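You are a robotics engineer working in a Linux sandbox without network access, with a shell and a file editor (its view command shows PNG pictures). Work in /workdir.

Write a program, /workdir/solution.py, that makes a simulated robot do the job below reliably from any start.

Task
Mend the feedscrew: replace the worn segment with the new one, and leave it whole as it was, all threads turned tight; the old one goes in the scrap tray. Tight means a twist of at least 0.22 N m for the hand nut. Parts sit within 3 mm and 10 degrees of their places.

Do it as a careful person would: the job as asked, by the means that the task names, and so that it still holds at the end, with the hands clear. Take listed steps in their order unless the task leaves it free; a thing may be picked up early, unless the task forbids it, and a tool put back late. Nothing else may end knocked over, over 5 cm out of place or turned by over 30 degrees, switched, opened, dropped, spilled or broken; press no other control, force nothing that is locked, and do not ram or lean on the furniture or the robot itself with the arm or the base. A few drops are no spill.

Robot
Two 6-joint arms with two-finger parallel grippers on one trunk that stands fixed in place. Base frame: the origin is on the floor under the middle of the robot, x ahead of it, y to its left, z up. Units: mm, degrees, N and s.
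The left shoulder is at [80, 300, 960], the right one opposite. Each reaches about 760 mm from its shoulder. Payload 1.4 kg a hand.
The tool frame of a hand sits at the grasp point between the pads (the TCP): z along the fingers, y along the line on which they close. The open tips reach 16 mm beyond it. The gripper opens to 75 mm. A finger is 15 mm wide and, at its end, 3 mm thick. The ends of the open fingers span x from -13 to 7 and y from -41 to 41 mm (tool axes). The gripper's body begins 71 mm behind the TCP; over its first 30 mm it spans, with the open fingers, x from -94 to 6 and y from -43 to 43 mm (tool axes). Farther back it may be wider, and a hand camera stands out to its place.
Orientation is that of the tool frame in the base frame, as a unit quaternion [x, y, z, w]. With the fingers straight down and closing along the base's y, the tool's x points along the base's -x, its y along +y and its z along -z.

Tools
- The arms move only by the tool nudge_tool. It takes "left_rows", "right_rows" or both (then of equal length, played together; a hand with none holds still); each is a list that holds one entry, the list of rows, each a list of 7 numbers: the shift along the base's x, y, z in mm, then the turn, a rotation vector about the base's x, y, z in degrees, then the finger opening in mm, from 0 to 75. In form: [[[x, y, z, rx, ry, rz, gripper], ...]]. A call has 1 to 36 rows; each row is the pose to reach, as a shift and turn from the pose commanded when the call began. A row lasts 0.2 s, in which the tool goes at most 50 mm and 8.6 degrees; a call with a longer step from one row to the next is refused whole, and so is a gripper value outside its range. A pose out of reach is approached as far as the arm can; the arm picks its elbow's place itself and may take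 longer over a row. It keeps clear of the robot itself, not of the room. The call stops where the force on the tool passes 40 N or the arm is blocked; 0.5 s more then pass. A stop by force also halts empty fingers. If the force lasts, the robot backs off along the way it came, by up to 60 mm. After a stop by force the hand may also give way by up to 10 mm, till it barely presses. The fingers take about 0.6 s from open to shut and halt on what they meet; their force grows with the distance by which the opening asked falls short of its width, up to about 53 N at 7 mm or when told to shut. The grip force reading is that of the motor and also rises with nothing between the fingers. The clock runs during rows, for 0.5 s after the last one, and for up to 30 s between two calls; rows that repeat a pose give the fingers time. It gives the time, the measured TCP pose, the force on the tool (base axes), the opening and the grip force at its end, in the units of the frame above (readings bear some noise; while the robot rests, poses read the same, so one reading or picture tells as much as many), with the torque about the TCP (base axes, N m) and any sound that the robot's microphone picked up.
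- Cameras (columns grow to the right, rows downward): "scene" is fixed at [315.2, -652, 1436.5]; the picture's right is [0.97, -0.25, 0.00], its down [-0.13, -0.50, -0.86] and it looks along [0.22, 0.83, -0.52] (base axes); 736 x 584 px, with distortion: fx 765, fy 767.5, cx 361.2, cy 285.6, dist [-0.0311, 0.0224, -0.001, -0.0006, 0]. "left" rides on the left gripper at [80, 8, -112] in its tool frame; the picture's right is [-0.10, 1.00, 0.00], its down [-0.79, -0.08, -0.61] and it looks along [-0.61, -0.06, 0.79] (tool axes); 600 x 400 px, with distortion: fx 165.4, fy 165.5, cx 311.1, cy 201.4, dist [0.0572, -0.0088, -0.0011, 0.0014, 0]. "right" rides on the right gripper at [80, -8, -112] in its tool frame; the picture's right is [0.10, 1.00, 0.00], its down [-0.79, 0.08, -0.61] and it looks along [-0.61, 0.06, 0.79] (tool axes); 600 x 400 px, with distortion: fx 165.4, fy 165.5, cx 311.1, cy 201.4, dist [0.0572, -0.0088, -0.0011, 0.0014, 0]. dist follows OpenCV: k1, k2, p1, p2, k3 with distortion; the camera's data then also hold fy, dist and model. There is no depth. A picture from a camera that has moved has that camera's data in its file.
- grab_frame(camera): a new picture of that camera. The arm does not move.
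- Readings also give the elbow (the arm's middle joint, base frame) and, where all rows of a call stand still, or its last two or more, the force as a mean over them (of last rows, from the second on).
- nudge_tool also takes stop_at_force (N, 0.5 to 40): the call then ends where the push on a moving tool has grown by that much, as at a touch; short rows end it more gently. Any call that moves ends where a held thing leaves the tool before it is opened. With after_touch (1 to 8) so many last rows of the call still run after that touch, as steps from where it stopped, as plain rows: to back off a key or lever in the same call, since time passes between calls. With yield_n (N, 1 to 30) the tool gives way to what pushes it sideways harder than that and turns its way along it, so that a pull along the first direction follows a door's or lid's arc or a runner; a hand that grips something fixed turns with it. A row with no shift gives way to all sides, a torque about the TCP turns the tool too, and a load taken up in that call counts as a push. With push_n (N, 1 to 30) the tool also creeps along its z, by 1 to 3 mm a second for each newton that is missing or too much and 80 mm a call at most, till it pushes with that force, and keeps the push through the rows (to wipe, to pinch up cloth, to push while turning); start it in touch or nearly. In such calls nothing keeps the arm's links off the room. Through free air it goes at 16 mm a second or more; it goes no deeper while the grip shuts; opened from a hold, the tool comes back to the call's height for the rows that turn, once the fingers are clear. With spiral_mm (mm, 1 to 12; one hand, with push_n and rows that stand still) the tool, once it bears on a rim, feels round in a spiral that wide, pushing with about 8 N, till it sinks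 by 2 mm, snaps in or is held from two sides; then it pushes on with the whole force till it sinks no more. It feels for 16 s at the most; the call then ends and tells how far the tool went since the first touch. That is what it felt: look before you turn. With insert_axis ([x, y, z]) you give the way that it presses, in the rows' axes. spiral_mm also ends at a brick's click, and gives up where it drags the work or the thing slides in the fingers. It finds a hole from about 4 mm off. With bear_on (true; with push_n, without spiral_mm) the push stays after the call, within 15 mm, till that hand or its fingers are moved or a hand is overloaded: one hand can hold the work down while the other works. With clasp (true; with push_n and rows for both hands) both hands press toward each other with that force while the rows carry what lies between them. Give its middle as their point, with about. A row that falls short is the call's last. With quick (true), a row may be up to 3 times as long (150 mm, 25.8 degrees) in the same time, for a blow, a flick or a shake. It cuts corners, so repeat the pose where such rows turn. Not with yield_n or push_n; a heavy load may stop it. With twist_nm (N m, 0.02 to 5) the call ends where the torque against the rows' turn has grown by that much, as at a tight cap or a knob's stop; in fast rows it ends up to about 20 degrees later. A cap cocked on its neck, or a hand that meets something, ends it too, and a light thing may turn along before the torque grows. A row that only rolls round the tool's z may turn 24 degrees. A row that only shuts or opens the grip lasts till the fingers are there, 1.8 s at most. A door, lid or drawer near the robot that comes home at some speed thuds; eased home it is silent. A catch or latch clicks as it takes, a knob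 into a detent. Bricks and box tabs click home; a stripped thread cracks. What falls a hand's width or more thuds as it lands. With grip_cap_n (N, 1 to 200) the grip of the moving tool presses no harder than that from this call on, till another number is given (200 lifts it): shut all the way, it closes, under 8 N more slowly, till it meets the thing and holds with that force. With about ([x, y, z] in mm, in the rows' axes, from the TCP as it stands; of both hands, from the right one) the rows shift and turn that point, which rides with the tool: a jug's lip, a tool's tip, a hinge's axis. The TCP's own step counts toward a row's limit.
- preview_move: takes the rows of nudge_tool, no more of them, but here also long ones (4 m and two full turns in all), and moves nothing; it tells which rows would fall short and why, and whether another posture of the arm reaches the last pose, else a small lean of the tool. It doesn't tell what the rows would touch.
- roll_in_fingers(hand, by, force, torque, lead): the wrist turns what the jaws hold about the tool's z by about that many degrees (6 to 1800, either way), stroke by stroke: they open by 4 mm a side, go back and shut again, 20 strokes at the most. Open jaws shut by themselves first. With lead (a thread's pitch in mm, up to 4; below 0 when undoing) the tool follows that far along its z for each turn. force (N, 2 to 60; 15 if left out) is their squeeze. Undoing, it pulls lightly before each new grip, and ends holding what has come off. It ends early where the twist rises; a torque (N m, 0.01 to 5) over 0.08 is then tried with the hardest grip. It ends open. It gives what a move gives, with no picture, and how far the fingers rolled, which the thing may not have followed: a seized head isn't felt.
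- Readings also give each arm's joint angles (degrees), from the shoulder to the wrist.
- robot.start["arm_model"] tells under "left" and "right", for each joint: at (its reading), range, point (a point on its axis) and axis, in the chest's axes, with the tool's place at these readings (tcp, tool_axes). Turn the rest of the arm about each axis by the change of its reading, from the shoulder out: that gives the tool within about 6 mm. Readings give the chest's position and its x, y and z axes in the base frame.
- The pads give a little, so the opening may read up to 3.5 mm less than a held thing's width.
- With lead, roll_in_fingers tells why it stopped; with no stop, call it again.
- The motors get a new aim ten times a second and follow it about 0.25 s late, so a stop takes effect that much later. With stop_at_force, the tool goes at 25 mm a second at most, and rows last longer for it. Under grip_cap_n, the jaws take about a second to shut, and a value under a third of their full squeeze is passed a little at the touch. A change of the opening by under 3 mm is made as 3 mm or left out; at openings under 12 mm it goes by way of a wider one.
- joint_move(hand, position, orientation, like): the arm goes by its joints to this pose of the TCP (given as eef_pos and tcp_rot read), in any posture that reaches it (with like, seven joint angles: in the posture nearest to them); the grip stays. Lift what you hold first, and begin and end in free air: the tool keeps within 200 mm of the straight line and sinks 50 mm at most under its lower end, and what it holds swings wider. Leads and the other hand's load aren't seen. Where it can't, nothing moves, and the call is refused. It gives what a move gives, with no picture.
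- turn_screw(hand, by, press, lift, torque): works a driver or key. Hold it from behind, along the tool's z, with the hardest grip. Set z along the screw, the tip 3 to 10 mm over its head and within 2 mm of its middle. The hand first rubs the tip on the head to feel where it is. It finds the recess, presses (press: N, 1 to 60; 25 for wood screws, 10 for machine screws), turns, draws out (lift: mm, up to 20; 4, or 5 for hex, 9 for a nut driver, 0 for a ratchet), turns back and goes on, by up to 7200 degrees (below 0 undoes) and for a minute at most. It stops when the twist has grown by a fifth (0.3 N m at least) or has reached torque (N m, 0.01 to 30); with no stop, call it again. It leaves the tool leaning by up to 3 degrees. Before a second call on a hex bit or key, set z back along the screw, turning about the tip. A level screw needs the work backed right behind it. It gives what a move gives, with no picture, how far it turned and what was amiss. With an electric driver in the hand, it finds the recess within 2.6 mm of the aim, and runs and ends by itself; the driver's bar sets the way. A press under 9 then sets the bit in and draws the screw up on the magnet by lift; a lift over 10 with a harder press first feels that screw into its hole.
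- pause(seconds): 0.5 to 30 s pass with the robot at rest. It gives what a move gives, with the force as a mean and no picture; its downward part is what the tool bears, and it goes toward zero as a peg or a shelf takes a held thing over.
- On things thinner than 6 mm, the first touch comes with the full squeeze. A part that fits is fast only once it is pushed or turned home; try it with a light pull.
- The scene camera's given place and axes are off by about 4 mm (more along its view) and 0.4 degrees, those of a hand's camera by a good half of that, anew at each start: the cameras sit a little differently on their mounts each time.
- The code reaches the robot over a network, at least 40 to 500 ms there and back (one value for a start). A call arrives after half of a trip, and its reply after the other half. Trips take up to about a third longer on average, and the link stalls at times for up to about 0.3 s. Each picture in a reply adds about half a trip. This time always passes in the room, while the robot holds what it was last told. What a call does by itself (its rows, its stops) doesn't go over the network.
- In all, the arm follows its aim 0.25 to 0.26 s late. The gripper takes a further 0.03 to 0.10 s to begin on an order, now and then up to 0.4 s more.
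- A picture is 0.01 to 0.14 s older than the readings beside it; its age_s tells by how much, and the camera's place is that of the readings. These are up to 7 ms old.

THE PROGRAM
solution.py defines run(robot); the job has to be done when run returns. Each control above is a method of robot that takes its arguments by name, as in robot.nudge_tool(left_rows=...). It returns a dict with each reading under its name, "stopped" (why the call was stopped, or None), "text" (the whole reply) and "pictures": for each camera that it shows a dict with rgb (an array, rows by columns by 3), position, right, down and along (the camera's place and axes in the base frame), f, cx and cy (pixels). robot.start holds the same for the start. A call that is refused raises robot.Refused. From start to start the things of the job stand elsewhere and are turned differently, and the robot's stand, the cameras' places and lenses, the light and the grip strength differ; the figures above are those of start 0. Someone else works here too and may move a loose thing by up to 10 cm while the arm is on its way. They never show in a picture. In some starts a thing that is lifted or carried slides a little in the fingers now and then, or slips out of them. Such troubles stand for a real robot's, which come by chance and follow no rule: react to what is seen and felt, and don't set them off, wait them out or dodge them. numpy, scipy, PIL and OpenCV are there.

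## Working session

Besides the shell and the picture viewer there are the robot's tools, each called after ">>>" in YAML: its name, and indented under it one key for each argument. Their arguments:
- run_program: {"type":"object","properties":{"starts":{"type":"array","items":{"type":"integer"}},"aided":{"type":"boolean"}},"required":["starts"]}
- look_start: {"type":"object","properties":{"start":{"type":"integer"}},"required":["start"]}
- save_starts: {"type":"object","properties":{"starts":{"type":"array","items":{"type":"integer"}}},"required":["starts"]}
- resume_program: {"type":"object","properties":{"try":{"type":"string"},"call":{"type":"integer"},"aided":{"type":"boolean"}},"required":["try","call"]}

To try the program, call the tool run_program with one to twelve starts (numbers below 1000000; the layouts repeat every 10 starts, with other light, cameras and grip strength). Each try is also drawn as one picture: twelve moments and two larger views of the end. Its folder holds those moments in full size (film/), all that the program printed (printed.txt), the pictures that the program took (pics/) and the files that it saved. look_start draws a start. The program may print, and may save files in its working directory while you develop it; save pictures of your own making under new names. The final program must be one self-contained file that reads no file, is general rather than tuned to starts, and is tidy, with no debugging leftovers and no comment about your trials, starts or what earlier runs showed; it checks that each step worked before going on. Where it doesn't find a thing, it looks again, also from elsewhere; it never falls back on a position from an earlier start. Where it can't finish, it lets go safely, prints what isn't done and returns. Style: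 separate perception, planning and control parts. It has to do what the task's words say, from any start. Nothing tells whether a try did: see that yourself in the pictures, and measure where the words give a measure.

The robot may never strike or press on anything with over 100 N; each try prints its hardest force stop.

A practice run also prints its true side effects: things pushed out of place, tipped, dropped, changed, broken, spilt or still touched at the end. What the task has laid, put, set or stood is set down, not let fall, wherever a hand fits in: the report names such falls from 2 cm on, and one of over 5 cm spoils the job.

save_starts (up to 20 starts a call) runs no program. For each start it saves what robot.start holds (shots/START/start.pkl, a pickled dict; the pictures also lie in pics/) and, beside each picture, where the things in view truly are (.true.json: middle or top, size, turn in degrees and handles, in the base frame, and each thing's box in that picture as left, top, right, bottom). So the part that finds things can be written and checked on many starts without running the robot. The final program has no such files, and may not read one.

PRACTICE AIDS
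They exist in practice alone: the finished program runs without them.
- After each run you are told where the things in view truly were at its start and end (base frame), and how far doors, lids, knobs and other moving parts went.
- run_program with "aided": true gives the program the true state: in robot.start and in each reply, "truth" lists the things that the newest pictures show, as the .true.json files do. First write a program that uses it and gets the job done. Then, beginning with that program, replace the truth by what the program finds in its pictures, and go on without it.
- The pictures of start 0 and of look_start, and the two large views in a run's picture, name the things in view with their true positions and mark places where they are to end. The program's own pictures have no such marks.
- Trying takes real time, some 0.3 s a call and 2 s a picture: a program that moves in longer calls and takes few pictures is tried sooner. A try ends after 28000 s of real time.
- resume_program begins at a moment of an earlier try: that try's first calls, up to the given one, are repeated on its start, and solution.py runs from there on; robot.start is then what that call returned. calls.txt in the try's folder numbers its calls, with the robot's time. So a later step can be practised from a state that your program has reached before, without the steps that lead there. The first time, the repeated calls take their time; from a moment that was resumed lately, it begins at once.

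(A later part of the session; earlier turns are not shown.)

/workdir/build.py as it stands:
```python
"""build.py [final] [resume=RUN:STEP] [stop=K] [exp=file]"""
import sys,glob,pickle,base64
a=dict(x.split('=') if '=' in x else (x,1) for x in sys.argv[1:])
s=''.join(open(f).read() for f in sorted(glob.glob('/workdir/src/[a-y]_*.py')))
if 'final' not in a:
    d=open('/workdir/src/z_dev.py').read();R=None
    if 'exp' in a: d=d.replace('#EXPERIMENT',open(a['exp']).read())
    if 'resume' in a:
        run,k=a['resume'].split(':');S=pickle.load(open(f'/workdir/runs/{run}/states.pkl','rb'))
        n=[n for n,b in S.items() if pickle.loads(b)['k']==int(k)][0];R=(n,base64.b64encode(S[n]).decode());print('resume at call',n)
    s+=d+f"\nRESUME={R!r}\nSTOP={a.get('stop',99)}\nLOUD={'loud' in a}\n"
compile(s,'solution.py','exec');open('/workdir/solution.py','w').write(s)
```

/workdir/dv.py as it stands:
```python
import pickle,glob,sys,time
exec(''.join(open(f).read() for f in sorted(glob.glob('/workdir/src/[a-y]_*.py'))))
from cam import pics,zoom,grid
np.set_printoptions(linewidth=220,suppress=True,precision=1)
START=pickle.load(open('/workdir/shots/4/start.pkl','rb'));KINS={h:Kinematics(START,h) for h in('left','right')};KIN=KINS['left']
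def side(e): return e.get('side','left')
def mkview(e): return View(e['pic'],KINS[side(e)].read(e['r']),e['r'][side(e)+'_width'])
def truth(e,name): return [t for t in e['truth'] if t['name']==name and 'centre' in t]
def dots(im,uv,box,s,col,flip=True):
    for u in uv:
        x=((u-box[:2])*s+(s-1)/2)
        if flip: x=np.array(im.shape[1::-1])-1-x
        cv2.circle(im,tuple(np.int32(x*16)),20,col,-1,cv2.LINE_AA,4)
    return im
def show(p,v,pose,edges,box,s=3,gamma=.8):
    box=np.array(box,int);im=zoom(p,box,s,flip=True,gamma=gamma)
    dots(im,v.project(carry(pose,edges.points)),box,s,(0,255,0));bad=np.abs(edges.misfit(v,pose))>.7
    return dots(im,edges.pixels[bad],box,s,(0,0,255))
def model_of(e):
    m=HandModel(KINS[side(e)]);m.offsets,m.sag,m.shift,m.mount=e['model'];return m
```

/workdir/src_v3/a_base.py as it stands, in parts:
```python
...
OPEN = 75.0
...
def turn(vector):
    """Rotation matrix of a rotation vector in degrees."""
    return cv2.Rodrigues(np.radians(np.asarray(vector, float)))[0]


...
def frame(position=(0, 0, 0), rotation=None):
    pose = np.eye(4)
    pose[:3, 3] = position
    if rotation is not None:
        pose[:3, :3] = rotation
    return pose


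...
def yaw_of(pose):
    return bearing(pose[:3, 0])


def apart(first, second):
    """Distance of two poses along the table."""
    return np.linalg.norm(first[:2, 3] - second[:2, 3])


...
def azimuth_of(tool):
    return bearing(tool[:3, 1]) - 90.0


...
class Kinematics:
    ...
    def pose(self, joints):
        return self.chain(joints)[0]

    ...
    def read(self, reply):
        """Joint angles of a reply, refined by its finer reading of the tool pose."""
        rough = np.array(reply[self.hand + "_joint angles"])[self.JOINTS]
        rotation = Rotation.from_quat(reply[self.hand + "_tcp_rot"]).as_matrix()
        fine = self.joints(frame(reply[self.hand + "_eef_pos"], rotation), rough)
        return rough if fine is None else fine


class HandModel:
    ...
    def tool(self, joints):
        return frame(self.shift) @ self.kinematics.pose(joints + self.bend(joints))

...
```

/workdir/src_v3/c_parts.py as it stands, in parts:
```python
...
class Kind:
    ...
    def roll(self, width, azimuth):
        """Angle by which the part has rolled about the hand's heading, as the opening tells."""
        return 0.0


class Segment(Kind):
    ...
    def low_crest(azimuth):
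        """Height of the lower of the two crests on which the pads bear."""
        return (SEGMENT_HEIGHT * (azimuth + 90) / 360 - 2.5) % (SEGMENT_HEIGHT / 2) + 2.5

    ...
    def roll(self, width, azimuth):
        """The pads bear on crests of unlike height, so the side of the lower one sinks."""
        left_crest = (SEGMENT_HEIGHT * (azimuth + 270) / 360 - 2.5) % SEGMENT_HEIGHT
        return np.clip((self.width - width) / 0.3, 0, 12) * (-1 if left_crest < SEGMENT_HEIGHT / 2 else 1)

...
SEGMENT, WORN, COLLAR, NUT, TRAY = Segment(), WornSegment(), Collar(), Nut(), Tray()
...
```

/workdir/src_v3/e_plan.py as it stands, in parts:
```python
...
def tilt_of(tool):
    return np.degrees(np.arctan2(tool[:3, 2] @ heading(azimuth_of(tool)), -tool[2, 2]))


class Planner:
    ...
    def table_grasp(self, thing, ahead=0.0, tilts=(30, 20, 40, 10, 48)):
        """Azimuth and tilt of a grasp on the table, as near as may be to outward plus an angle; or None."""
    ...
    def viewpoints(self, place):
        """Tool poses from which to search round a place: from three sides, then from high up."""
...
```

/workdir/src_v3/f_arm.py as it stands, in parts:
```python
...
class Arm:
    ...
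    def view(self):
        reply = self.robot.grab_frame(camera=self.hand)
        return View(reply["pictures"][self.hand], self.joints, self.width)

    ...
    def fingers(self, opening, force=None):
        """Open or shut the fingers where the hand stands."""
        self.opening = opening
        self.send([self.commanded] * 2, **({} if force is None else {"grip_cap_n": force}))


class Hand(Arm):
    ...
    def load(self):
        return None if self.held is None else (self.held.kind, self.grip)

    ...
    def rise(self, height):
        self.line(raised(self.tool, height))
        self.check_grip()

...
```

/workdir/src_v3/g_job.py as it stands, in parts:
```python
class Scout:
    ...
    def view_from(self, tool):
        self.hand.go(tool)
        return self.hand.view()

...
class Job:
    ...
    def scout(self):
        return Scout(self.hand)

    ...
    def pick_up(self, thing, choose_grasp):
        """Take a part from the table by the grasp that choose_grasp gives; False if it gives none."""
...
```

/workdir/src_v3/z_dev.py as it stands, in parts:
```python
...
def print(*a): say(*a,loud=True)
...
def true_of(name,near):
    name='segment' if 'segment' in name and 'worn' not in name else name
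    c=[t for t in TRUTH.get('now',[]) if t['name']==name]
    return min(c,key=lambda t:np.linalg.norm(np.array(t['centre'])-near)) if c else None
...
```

```bash
cd /workdir && cat > t17.py <<'E'
from dv import *
for r in sorted(sum((glob.glob(f'runs/{a}*') for a in sys.argv[1:]),[])):
    L=pickle.load(open(r+'/log.pkl','rb'));t0=None
    for i,e in enumerate(L):
        if e['kind']=='pic' or 'held' not in e: continue
        s=side(e)
        if not e['held']: t0=e['r']['time_s'];T0=model_of(e).tool(KINS[s].read(e['r'])) if 'model' in e else None;e0=e;continue
        if e['r'][s+'_width']<20:
            T=model_of(e).tool(KINS[s].read(e['r']));P0=T0@e['grip'];nm='segment' if 'seg' in e['held'] and 'worn' not in e['held'] else e['held']
            known=[p for n,p,w in e['things'] if w=='table'];land=None
            for f in L[i+2:i+16]:
                c=[t for t in (f['truth'] and truth(f,nm) or []) if t['centre'][2]<775 and all(apart(frame(t['centre']),k)>15 for k in known)]
                if c: land=c[0];break
            az=azimuth_of(T0);d=None if land is None else turn((0,0,-az))@(land['centre']-T[:3,3])
            print(r[-2:],e['held'],f"dt {e['r']['time_s']-t0:.1f} moved {T[:3,3]-T0[:3,3]} tilt {tilt_of(T0):.0f} w0 {e0['r'][s+'_width']} rollsign {np.sign(SEGMENT.roll(50,az-yaw_of(P0)))} u {SEGMENT.low_crest(az-yaw_of(P0)):.0f} thrown {d is not None and d[:2]} z {land and land['centre'][2]} t {land and land['tilt']}",e['r']['stopped'] and e['r']['stopped'][11:17])
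E
python t17.py 028 029 030
```

```text
34 new segment dt 3.0 moved [ 1.7 -0.1 67.6] tilt 48 w0 52.5 rollsign -1.0 u 7 thrown [   5.2 -120.1] z 754.0 t 180 row 6 
36 segment 3 dt 2.1 moved [-0.9 -0.5 64.4] tilt 35 w0 52.6 rollsign -1.0 u 8 thrown [ 27.6 -13.7] z 754.0 t 0 row 6 
39 new segment dt 2.3 moved [ 1.6  1.8 66.8] tilt 48 w0 52.8 rollsign 1.0 u 16 thrown [11.  47.9] z 754.0 t 0 row 6 
40 new segment dt 2.1 moved [ 2.3 -1.1 65.5] tilt 48 w0 52.4 rollsign -1.0 u 8 thrown [  9.  -17.7] z 754.0 t 0 row 6 
42 end collar dt 4.1 moved [ -0.5   0.4 194.3] tilt 35 w0 35.9 rollsign 1.0 u 7 thrown [6.8 3.4] z 748.0 t 0 row 6 
48 new segment dt 2.0 moved [ 1.8 -1.1 61.6] tilt 49 w0 52.4 rollsign -1.0 u 7 thrown [1.8 1.8] z 754.0 t 0 row 5 
```

```bash
cd /workdir && cat > x1.py <<'E'
def experiment(job):
    h,plan,nut=job.hand,job.plan,job.nut
    for k,H in enumerate((0,0,20,0,60,0,130,0,30,0,100,10)):
        if not job.pick_up(nut,lambda:plan.table_grasp(nut,tilts=[35])): print('no grasp');break
        if H: h.rise(H)
        h.fingers(OPEN);h.held=None;nut.where='table';h.robot.pause(seconds=1.5);h.view()
        t=true_of('hand nut',nut.pose[:3,3]);print(H+65,t['centre']-nut.pose[:3,3],t['tilt'],t['yaw'])
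        if t['tilt']>10:
            for tool in plan.viewpoints(frame(t['centre'])): job.scout.view_from(tool)
            break
    return True
E
python build.py resume=030_start41:11 exp=x1.py
```

```text
resume at call 287
```

```bash
cd /workdir && ls && wc -l src/*.py && cat x1.py && cat build.py
```

```text
an1.py
an2.py
ba.py
ba2.py
ba3.py
build.py
cam.py
crop.py
devlib.py
dv.py
e1.py
e2.py
e3.py
e4.py
e5.py
e6.py
e7.py
ed.py
ed2.py
ed3.py
ed4.py
ed5.py
ed6.py
ed7.py
fing.pkl
fing.py
fing2.pkl
fing2.py
fits.pkl
fitv.py
geo.py
kin.py
models.pkl
pics
reach.py
runs
shots
solution.py
solution_probe.txt
src
src_v1
src_v2
src_v3
start0
sub.py
t1.py
t10.py
t11.py
t12.py
t13.py
t14.py
t15.py
t16.py
t17.py
t2.py
t3.py
t4.py
t5.py
t6.py
t7.py
t8.py
t8b.py
t9.py
tl.py
undefined.py
v
x1.py
   221 src/a_base.py
   159 src/b_view.py
   259 src/c_parts.py
   221 src/d_mandrel.py
   343 src/e_plan.py
   303 src/f_arm.py
   538 src/g_job.py
    89 src/z_dev.py
  2133 total
def experiment(job):
    h,plan,nut=job.hand,job.plan,job.nut
    for k,H in enumerate((0,0,20,0,60,0,130,0,30,0,100,10)):
        if not job.pick_up(nut,lambda:plan.table_grasp(nut,tilts=[35])): print('no grasp');break
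        if H: h.rise(H)
        h.fingers(OPEN);h.held=None;nut.where='table';h.robot.pause(seconds=1.5);h.view()
        t=true_of('hand nut',nut.pose[:3,3]);print(H+65,t['centre']-nut.pose[:3,3],t['tilt'],t['yaw'])
        if t['tilt']>10:
            for tool in plan.viewpoints(frame(t['centre'])): job.scout.view_from(tool)
            break
    return True
"""build.py [final] [resume=RUN:STEP] [stop=K] [exp=file]"""
import sys,glob,pickle,base64
a=dict(x.split('=') if '=' in x else (x,1) for x in sys.argv[1:])
s=''.join(open(f).read() for f in sorted(glob.glob('/workdir/src/[a-y]_*.py')))
if 'final' not in a:
    d=open('/workdir/src/z_dev.py').read();R=None
    if 'exp' in a: d=d.replace('#EXPERIMENT',open(a['exp']).read())
    if 'resume' in a:
        run,k=a['resume'].split(':');S=pickle.load(open(f'/workdir/runs/{run}/states.pkl','rb'))
        n=[n for n,b in S.items() if pickle.loads(b)['k']==int(k)][0];R=(n,base64.b64encode(S[n]).decode());print('resume at call',n)
    s+=d+f"\nRESUME={R!r}\nSTOP={a.get('stop',99)}\nLOUD={'loud' in a}\n"
compile(s,'solution.py','exec');open('/workdir/solution.py','w').write(s)
```

```bash
cd /workdir && cat src/a_base.py src/c_parts.py
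```

```text
"""Replace the worn segment of a feedscrew that stands on its mandrel.

The left arm does the job with its fingers tilted outward. It first calibrates itself on
the mandrel, then unscrews the hand nut, lays the parts above the worn segment on the
table, puts the worn one in the scrap tray, stacks everything again and tightens the nut.
If the tray is beyond its reach, the right arm takes the worn segment there at the end.

Units are mm, degrees, N and s. A pose is a 4 x 4 matrix in the base frame. A part's own
frame sits in the middle of its underside, with x toward its white dot.
"""
import copy
import itertools
from dataclasses import dataclass

import cv2
import numpy as np
from scipy.ndimage import gaussian_filter1d, map_coordinates
from scipy.spatial.transform import Rotation

# ======================================================================================
# Dimensions and geometry
# ======================================================================================

TABLE = 740.0                 # height of the bench
FARTHEST = 710.0              # no arm reaches a thing that stands farther ahead
PLATE_HALF, PLATE_TOP = 65.0, 16.8
STACK_FOOT, SHOULDER, STUD_TOP = 28.0, 155.0, 172.0     # over the mandrel's underside
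SEGMENTS, SEGMENT_HEIGHT = 4, 28.3
COLLAR_HEIGHT = 16.0
COLLAR_SEAT = STACK_FOOT + SEGMENTS * SEGMENT_HEIGHT
NUT_SEAT = COLLAR_SEAT + COLLAR_HEIGHT
NUT_LOOSE, NUT_PITCH = NUT_SEAT + 8.0, 1.25     # the nut's height at the start of its thread
DOT_RADIUS = 13.0
TRAY_HALF, TRAY_FLOOR, TRAY_RIM = (60.0, 50.0), 4.0, 26.5
OPEN = 75.0
UP = np.array([0.0, 0.0, 1.0])


class Trouble(Exception):
    """A step could not be done."""


def turn(vector):
    """Rotation matrix of a rotation vector in degrees."""
    return cv2.Rodrigues(np.radians(np.asarray(vector, float)))[0]


def turn_vector(matrix):
    return np.degrees(Rotation.from_matrix(matrix[:3, :3]).as_rotvec())


def frame(position=(0, 0, 0), rotation=None):
    pose = np.eye(4)
    pose[:3, 3] = position
    if rotation is not None:
        pose[:3, :3] = rotation
    return pose


def upright(x, y, z, yaw=0.0):
    return frame((x, y, z), turn((0, 0, yaw)))


def nudge(six):
    """Pose of a shift (first three numbers) and a turn (last three)."""
    return frame(six[:3], turn(six[3:]))


def inverse(pose):
    return frame(-pose[:3, :3].T @ pose[:3, 3], pose[:3, :3].T)


def carry(pose, points):
    return np.asarray(points, float) @ pose[:3, :3].T + pose[:3, 3]


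def raised(pose, height):
    return frame(height * UP) @ pose


def between(first, second, share):
    swing = turn_vector(second[:3, :3] @ first[:3, :3].T)
    return frame(first[:3, 3] + share * (second[:3, 3] - first[:3, 3]),
                 turn(share * swing) @ first[:3, :3])


def unit(vectors):
    return vectors / np.maximum(np.linalg.norm(vectors, axis=-1, keepdims=True), 1e-9)


def heading(azimuth):
    return np.array([np.cos(np.radians(azimuth)), np.sin(np.radians(azimuth)), 0.0])


def bearing(vector):
    return np.degrees(np.arctan2(vector[1], vector[0]))


def wrap(angle):
    return (angle + 180.0) % 360.0 - 180.0


def yaw_of(pose):
    return bearing(pose[:3, 0])


def apart(first, second):
    """Distance of two poses along the table."""
    return np.linalg.norm(first[:2, 3] - second[:2, 3])


def hand_pose(position, azimuth, tilt):
    """Tool pose with the fingers tilted from straight down toward an azimuth."""
    return frame(position, turn((0, 0, azimuth)) @ turn((0, -tilt, 0)) @ np.diag([-1.0, 1, -1]))


def azimuth_of(tool):
    return bearing(tool[:3, 1]) - 90.0


def solve(residuals, spread, guess=None, noise=1.0, outlier=np.inf, steps=4):
    """Robust least squares with a zero-mean prior; gives the optimum and its information."""
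    spread = np.asarray(spread, float)
    x = np.zeros(len(spread)) if guess is None else np.array(guess, float)
    for _ in range(steps):
        r = residuals(x)
        slope = np.array([residuals(x + step) - r for step in 0.01 * np.eye(len(x))]).T / 0.01
        weight = 1 / (1 + (r / outlier) ** 2) / noise ** 2
        information = slope.T @ (weight[:, None] * slope) + np.diag(spread ** -2.0)
        x -= np.linalg.solve(information, slope.T @ (weight * r) + x / spread ** 2)
    return x, information


class Kinematics:
    """The arm as its motors read it."""

    JOINTS = [0, 1, 3, 4, 5, 6]
    LEAST_ELBOW = 22.0      # a straighter arm misreads the force on its tool

    def __init__(self, start, hand):
        model = start["arm_model"][hand]
        self.hand, self.side = hand, 1 if hand == "left" else -1
        chest = frame(start["chest position"], np.array(start["chest axes"]).T)
        self.home = np.array(model["at"])[self.JOINTS]
        self.limits = np.array(model["range"], float)[self.JOINTS]
        self.limits[2, 0] = max(self.limits[2, 0], self.LEAST_ELBOW)
        self.points = carry(chest, np.array(model["point"])[self.JOINTS])
        self.axes = unit(np.array(model["axis"])[self.JOINTS] @ chest[:3, :3].T)
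        tool_axes = chest[:3, :3] @ np.array(model["tool_axes"]).T
        self.tool = frame(carry(chest, model["tcp"]), Rotation.from_matrix(tool_axes).as_matrix())

    def chain(self, joints):
        """Tool pose, and a point on each joint's axis with its direction."""
        rotation, shift, points, axes = np.eye(3), np.zeros(3), [], []
        for point, axis, angle in zip(self.points, self.axes, joints - self.home):
            points.append(rotation @ point + shift)
            axes.append(rotation @ axis)
            rotation = rotation @ turn(axis * angle)
            shift = points[-1] - rotation @ point
        return frame(shift, rotation) @ self.tool, np.array(points), np.array(axes)

    def pose(self, joints):
        return self.chain(joints)[0]

    def joints(self, goal, seed):
        """Joint angles for a tool pose, regardless of their limits; None if out of reach."""
        joints = np.array(seed, float)
        for _ in range(30):
            tool, points, axes = self.chain(joints)
            swing = cv2.Rodrigues(goal[:3, :3] @ tool[:3, :3].T)[0].ravel()
            error = np.r_[goal[:3, 3] - tool[:3, 3], 200 * swing]
            if error @ error < 1e-3:
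                return joints
            slope = np.vstack([np.cross(axes, tool[:3, 3] - points).T, 200 * axes.T])
            step = np.degrees(np.linalg.solve(slope.T @ slope + 9 * np.eye(6), slope.T @ error))
            joints += step * min(1.0, 25 / np.abs(step).max())
            joints[2] = max(joints[2], 0.5 * self.LEAST_ELBOW)
        return None

    def room(self, joints):
        """How far the joints are from their nearest limit."""
        return min((joints - self.limits[:, 0]).min(), (self.limits[:, 1] - joints).min())

    def read(self, reply):
        """Joint angles of a reply, refined by its finer reading of the tool pose."""
        rough = np.array(reply[self.hand + "_joint angles"])[self.JOINTS]
        rotation = Rotation.from_quat(reply[self.hand + "_tcp_rot"]).as_matrix()
        fine = self.joints(frame(reply[self.hand + "_eef_pos"], rotation), rough)
        return rough if fine is None else fine


class HandModel:
    """Where the tool and its camera truly are, given the joint readings."""

    LEFT_MOUNT = frame((79.6, 8.2, -111.5), turn((-28.46, -31.34, 91.75)))
    SAG_ARMS = np.array([np.inf, 400, 400, 100, 100, np.inf])
    USUAL_SAG = np.array([0, 0.25, 0.6, 0.6, 0.5, 0])

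    def __init__(self, kinematics):
        self.kinematics = kinematics
        self.offsets, self.sag = np.zeros(6), np.zeros(6)
        self.shift = np.zeros(3)
        side = kinematics.side
        self.mount = self.usual_mount = np.diag([1, side, 1, 1]) @ self.LEFT_MOUNT @ np.diag([side, 1, 1, 1])

    def bend(self, joints):
        """True joint angles less their readings: an offset and a sag under the hand's weight."""
        tool, points, axes = self.kinematics.chain(joints)
        moments = (np.cross(carry(tool, (0, 0, -150)) - points, -UP) * axes).sum(1)
        return self.offsets + self.sag * moments / self.SAG_ARMS

    def tool(self, joints):
        return frame(self.shift) @ self.kinematics.pose(joints + self.bend(joints))

    def camera(self, joints):
        return self.tool(joints) @ self.mount

    def joints(self, tool, seed):
        """The readings at which the tool truly has this pose; None if out of reach."""
        true = self.kinematics.joints(frame(-self.shift) @ tool, seed)
        return None if true is None else true - self.bend(true - self.offsets)


# ======================================================================================
# Perception: the loose parts
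# ======================================================================================

def flight_radius(angle, height):
    """One right-handed turn of the screw's flight, with its crest half way up at the dot."""
    phase = np.abs(wrap(np.degrees(angle) - 360 * (height / SEGMENT_HEIGHT - 0.5)))
    return np.interp(phase, [0, 25, 75, 135, 180], [26.9, 26.6, 22.6, 18.6, 18.4])


def tray_radius(angle, height):
    x, y = np.cos(angle) / TRAY_HALF[0], np.sin(angle) / TRAY_HALF[1]
    return (x ** 16 + y ** 16) ** (-1 / 16) - 2 * (1 - height / TRAY_RIM)


class Kind:
    """What a kind of thing measures, where it is gripped and how it shows in a picture."""

    keyed = False           # whether its turn about its axis matters
    first_yaws = (0,)
    tolerance = 0.7         # pixels by which a true edge may differ from the model's
    share_on_shaft = 0.35   # the least share of its edges that shows when it sits on the shaft
    seating = 3.0           # how near its seat it is taken to be home when it sinks no more
    width_play = 3.0        # by how much the fingers may shut further on a good grip

    def mask(self, view, table):
        """Pixels of its colour, given the table's (light, cool)."""
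        raise NotImplementedError

    def edges(self, view, pose, reach):
        raise NotImplementedError

    def turn_to_mark(self, view, pose):
        """By how much a mark on the thing says that the pose must be turned; None if none shows."""
        return None

    def grip_height(self, azimuth):
        """Height of the fingers' lower corner, for a hand at this azimuth in the part's frame."""
        return self.corner_height

    def unsteadiness(self, azimuth):
        """How poor a grip from this azimuth is, as the swing of the hand that a good one is worth."""
        return 0.0

    def roll(self, width, azimuth):
        """Angle by which the part has rolled about the hand's heading, as the opening tells."""
        return 0.0


class Segment(Kind):
    radius, height, mask_height, full_count = 27.0, SEGMENT_HEIGHT, 14.0, 60
    width, width_play, corner_height = 52.6, 1.6, 0.5
    share_on_shaft, seating = 0.42, 6.0
    solid = slices(flight_radius, 0, SEGMENT_HEIGHT, 24)
    keyed = True
    first_yaws = range(0, 360, 60)

    def mask(self, view, table):
        return (view.light < 0.45 * table[0]) & (view.red < 0.55)

    def edges(self, view, pose, reach):
        found = outline(view, pose, self.solid, 60).snapped(view, -view.light, reach, 5)
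        return found + self.dot(view, pose) if reach <= 2 else found

    def turn_to_mark(self, view, pose):
        ring = np.array([heading(a) for a in range(0, 360, 3)])
        light = np.max([sample(view.light, view.project(carry(pose, radius * ring + self.height * UP)))
                        for radius in DOT_RADIUS + np.array([-1.5, 0, 1.5])], axis=0)
        weight = np.maximum(light - 0.5 * (light.max() + np.median(light)), 0)
        middle = weight @ ring / max(weight.sum(), 1e-9)
        sharp = light.max() > 1.5 * np.median(light) + 15 and np.linalg.norm(middle) > 0.97
        return bearing(middle) if sharp else None

    @staticmethod
    def low_crest(azimuth):
        """Height of the lower of the two crests on which the pads bear."""
        return (SEGMENT_HEIGHT * (azimuth + 90) / 360 - 2.5) % (SEGMENT_HEIGHT / 2) + 2.5

    def grip_height(self, azimuth):
        return np.clip(self.low_crest(azimuth) - 7.5, self.corner_height, 6.0)

    def unsteadiness(self, azimuth):
        return 15 * max(abs(self.low_crest(azimuth) - 12) - 3, 0)

    def roll(self, width, azimuth):
        """The pads bear on crests of unlike height, so the side of the lower one sinks."""
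        left_crest = (SEGMENT_HEIGHT * (azimuth + 270) / 360 - 2.5) % SEGMENT_HEIGHT
        return np.clip((self.width - width) / 0.3, 0, 12) * (-1 if left_crest < SEGMENT_HEIGHT / 2 else 1)

    @staticmethod
    def dot(view, pose):
        """The white dot as edges that fix both its column and its row, if it shows."""
        place = np.array([DOT_RADIUS, 0, SEGMENT_HEIGHT])
        around = np.mgrid[-5:5.1:0.5, -5:5.1:0.5].reshape(2, -1).T
        pixels = view.project(carry(pose, place + np.c_[around, np.zeros(len(around))]))
        light = sample(view.light, pixels)
        weight = np.maximum(light - 0.5 * (light.max() + np.median(light)), 0)
        steep = -unit(carry(pose, place)) @ pose[:3, 2] > 0.25
        count = 3 if steep and light.max() > 1.6 * np.median(light) + 15 else 0
        middle = weight @ pixels / max(weight.sum(), 1e-9)
        return Edges(np.tile(place, (2 * count, 1)), np.tile(middle, (2 * count, 1)),
                     np.tile(np.eye(2), (count, 1)))


class WornSegment(Segment):
    keyed = False
    tolerance, share_on_shaft = 1.0, 0.35

    def mask(self, view, table):
        return (view.cool > table[1] + 0.06) & (view.cool < table[1] + 0.4) & (view.light > 0.3 * table[0])

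    def edges(self, view, pose, reach):
        found = outline(view, pose, self.solid, 60).snapped(view, view.grey, reach, 0.015)
        return found + self.dot(view, pose) if reach <= 2 else found


class Collar(Kind):
    radius, height, mask_height, full_count = 19.0, COLLAR_HEIGHT, COLLAR_HEIGHT, 60
    width, corner_height, seating = 36.8, 4.0, 4.5
    solid = slices(lambda angle, height: np.full(angle.shape, 19.0), 0, COLLAR_HEIGHT, 9)

    def mask(self, view, table):
        return (view.cool > table[1] + 0.07) & (view.cool < table[1] + 0.4) & (view.light > 0.55 * table[0])

    def edges(self, view, pose, reach):
        rim = ring_edges(view, pose, self.radius, self.height, 30).snapped(view, view.cool, reach, 0.015)
        bore = ring_edges(view, pose, 8.3, self.height, 20).snapped(view, -view.light, min(reach, 4), 8)
        sides = outline(view, pose, self.solid, 30).snapped(view, view.light, reach, 6, either=True)
        return rim + bore + sides


class Nut(Kind):
    radius, height, mask_height, full_count = 19.0, 24.0, 17.0, 50
    width, corner_height = 36.3, 4.5
    solid = slices(lambda angle, height: np.full(angle.shape, 18.5), 10.2, 23.5, 8)

    def mask(self, view, table):
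        return view.cool > table[1] + 0.6

    def edges(self, view, pose, reach):
        knob = outline(view, pose, self.solid, 40).snapped(view, view.blue, reach, 6)
        if reach > 2 or -unit(carry(pose, self.height * UP)) @ pose[:3, 2] < 0.35:
            return knob
        return knob + ring_edges(view, pose, 4.0, self.height, 16).snapped(view, -view.light, 2, 4)


class Tray(Kind):
    radius, height, mask_height, full_count = 76.0, TRAY_RIM, 16.0, 60
    solid = slices(tray_radius, 0, TRAY_RIM, 5)
    first_yaws = range(0, 180, 30)
    tolerance = 1.8

    def mask(self, view, table):
        return view.red > 0.8

    def edges(self, view, pose, reach):
        return outline(view, pose, self.solid, 60).snapped(view, view.orange, 1.5 * reach + 1, 6)


SEGMENT, WORN, COLLAR, NUT, TRAY = Segment(), WornSegment(), Collar(), Nut(), Tray()


def hull_mask(view, solids):
    """Pixels that convex solids cover, each given by points in the camera's frame."""
    mask = np.zeros(view.light.shape, np.uint8)
    for points in solids:
        pixels = view.project(points[points[:, 2] > 1])
        if len(pixels):
            cv2.fillConvexPoly(mask, cv2.convexHull(np.round(pixels).astype(np.int32)), 1)
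    return cv2.dilate(mask, np.ones((5, 5), np.uint8)) > 0


def hand_mask(view, mount):
    """Pixels that the gripper covers in its own camera."""
    finger = np.array([[8, -1, 17], [8, 4, 17], [-5, -1, 17], [-60, -1, -62], [13, 31, -66], [8, -1, -71]])
    body = np.array([[x, y, z] for x in (-40, 30) for y in (-50, 50) for z in (-64, -150)])
    solids = [(finger + [0, view.opening / 2, 0]) * [1, side, 1] for side in (-1, 1)] + [body]
    return hull_mask(view, [carry(inverse(mount), points) for points in solids])


def post_mask(view, pose, radius, height):
    """Pixels that an upright cylinder covers, given its pose in the camera's frame."""
    solid = slices(lambda angle, _: np.full(angle.shape, radius), 0, height, 12)
    return hull_mask(view, [carry(pose, solid.reshape(-1, 3))])


def table_colour(view, camera, around):
    """Light and coolness of the table near a place."""
    spots = np.array([around[:2] + r * heading(a)[:2] for r in (70, 100, 130) for a in range(0, 360, 10)])
    pixels = view.project(carry(inverse(camera), np.c_[spots, np.full(len(spots), TABLE)]))
    pixels = pixels[view.shows(pixels)]
    light, cool, red = (sample(image, pixels) for image in (view.light, view.cool, view.red))
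    plain = (light > 70) & (np.abs(red) < 0.5) & (np.abs(cool) < 0.6)
    if plain.sum() < 8:
        return np.median(view.light), np.median(view.cool)
    warm = plain & (cool <= np.percentile(cool[plain], 60))
    return np.median(light[warm]), np.median(cool[warm])


def thick_spots(mask):
    """The pixels deepest inside a mask whose holes are filled, with their depth."""
    closed = cv2.morphologyEx(mask.astype(np.uint8), cv2.MORPH_CLOSE, np.ones((3, 3), np.uint8))
    contours, nesting = cv2.findContours(closed, cv2.RETR_CCOMP, cv2.CHAIN_APPROX_SIMPLE)
    for contour, links in zip(contours, [] if nesting is None else nesting[0]):
        if links[3] >= 0 and cv2.contourArea(contour) < 900:
            cv2.drawContours(closed, [contour], 0, 1, -1)
    depth = cv2.GaussianBlur(cv2.distanceTransform(closed, cv2.DIST_L2, 5), (0, 0), 1.5)
    peaks = (depth >= cv2.dilate(depth, np.ones((11, 11), np.uint8))) & (depth > 2)
    return [(middle, sample(depth, middle[None])[0]) for middle, _ in blobs(peaks)]


def fit_standing(view, camera, kind, place, yaws):
    """Fit a thing that stands near a place; gives its pose and the share of its edges found."""
    to_camera = inverse(camera)
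    spread = [20, 20, 1.2, 60 if len(kind.first_yaws) > 1 else 0.01]
    reach = np.clip(0.35 * kind.radius * view.focal[0] / np.linalg.norm(place - camera[:3, 3]), 3, 10)

    def fit(yaw):
        def pose_at(x):
            return to_camera @ upright(*(place + x[:3]), yaw + x[3])

        x, _, edges = track(view, pose_at, spread, kind.edges, (reach, reach / 2 + 1, 2, 2))
        return camera @ pose_at(x), edges.agreeing(view, pose_at(x), kind.tolerance) / kind.full_count

    pose, share = max(map(fit, yaws), key=lambda found: found[1])
    to_mark = kind.turn_to_mark(view, to_camera @ pose)
    if to_mark is not None and abs(to_mark) > 2:
        place, spread[3] = np.r_[pose[:2, 3], TABLE], 2
        marked = fit(yaw_of(pose) + to_mark)
        if marked[1] > share - 0.15:
            return marked
    return pose, share


def find_standing(view, camera, hidden, kind, around, within, others=()):
    """The thing of this kind that stands on the table nearest to a place, or None."""
    mask = kind.mask(view, table_colour(view, camera, around)) & ~hidden
    places = []
    for pixel, depth in thick_spots(mask):
        place = view.on_level(camera, [pixel], TABLE + kind.mask_height)[0]
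        size = depth * np.linalg.norm(place - camera[:3, 3]) / view.focal[0] / kind.radius
        if 0.2 < size < 1.6 and place[0] < FARTHEST and np.linalg.norm(place[:2] - around[:2]) < within:
            places.append(np.r_[place[:2], TABLE])
    for place in sorted(places, key=lambda place: np.linalg.norm(place[:2] - around[:2]))[:6]:
        pose, share = fit_standing(view, camera, kind, place, kind.first_yaws)
        if share >= 0.55 and all(apart(pose, other) > 25 for other in others):
            return pose
    return None


def tray_holds_something(view, camera, hidden, tray):
    """Whether much of the tray's inside shows another colour than its own."""
    inside = [(x, y, TRAY_FLOOR + 14) for x in range(-44, 45, 4) for y in range(-34, 35, 4)]
    pixels = view.project(carry(inverse(camera) @ tray, inside))
    seen = view.shows(pixels) & (sample(hidden * 1.0, pixels) == 0)
    foreign = sample(view.red, pixels[seen]) < 0.45
    return seen.mean() > 0.6 and 0.15 < foreign.mean() < 0.8
```

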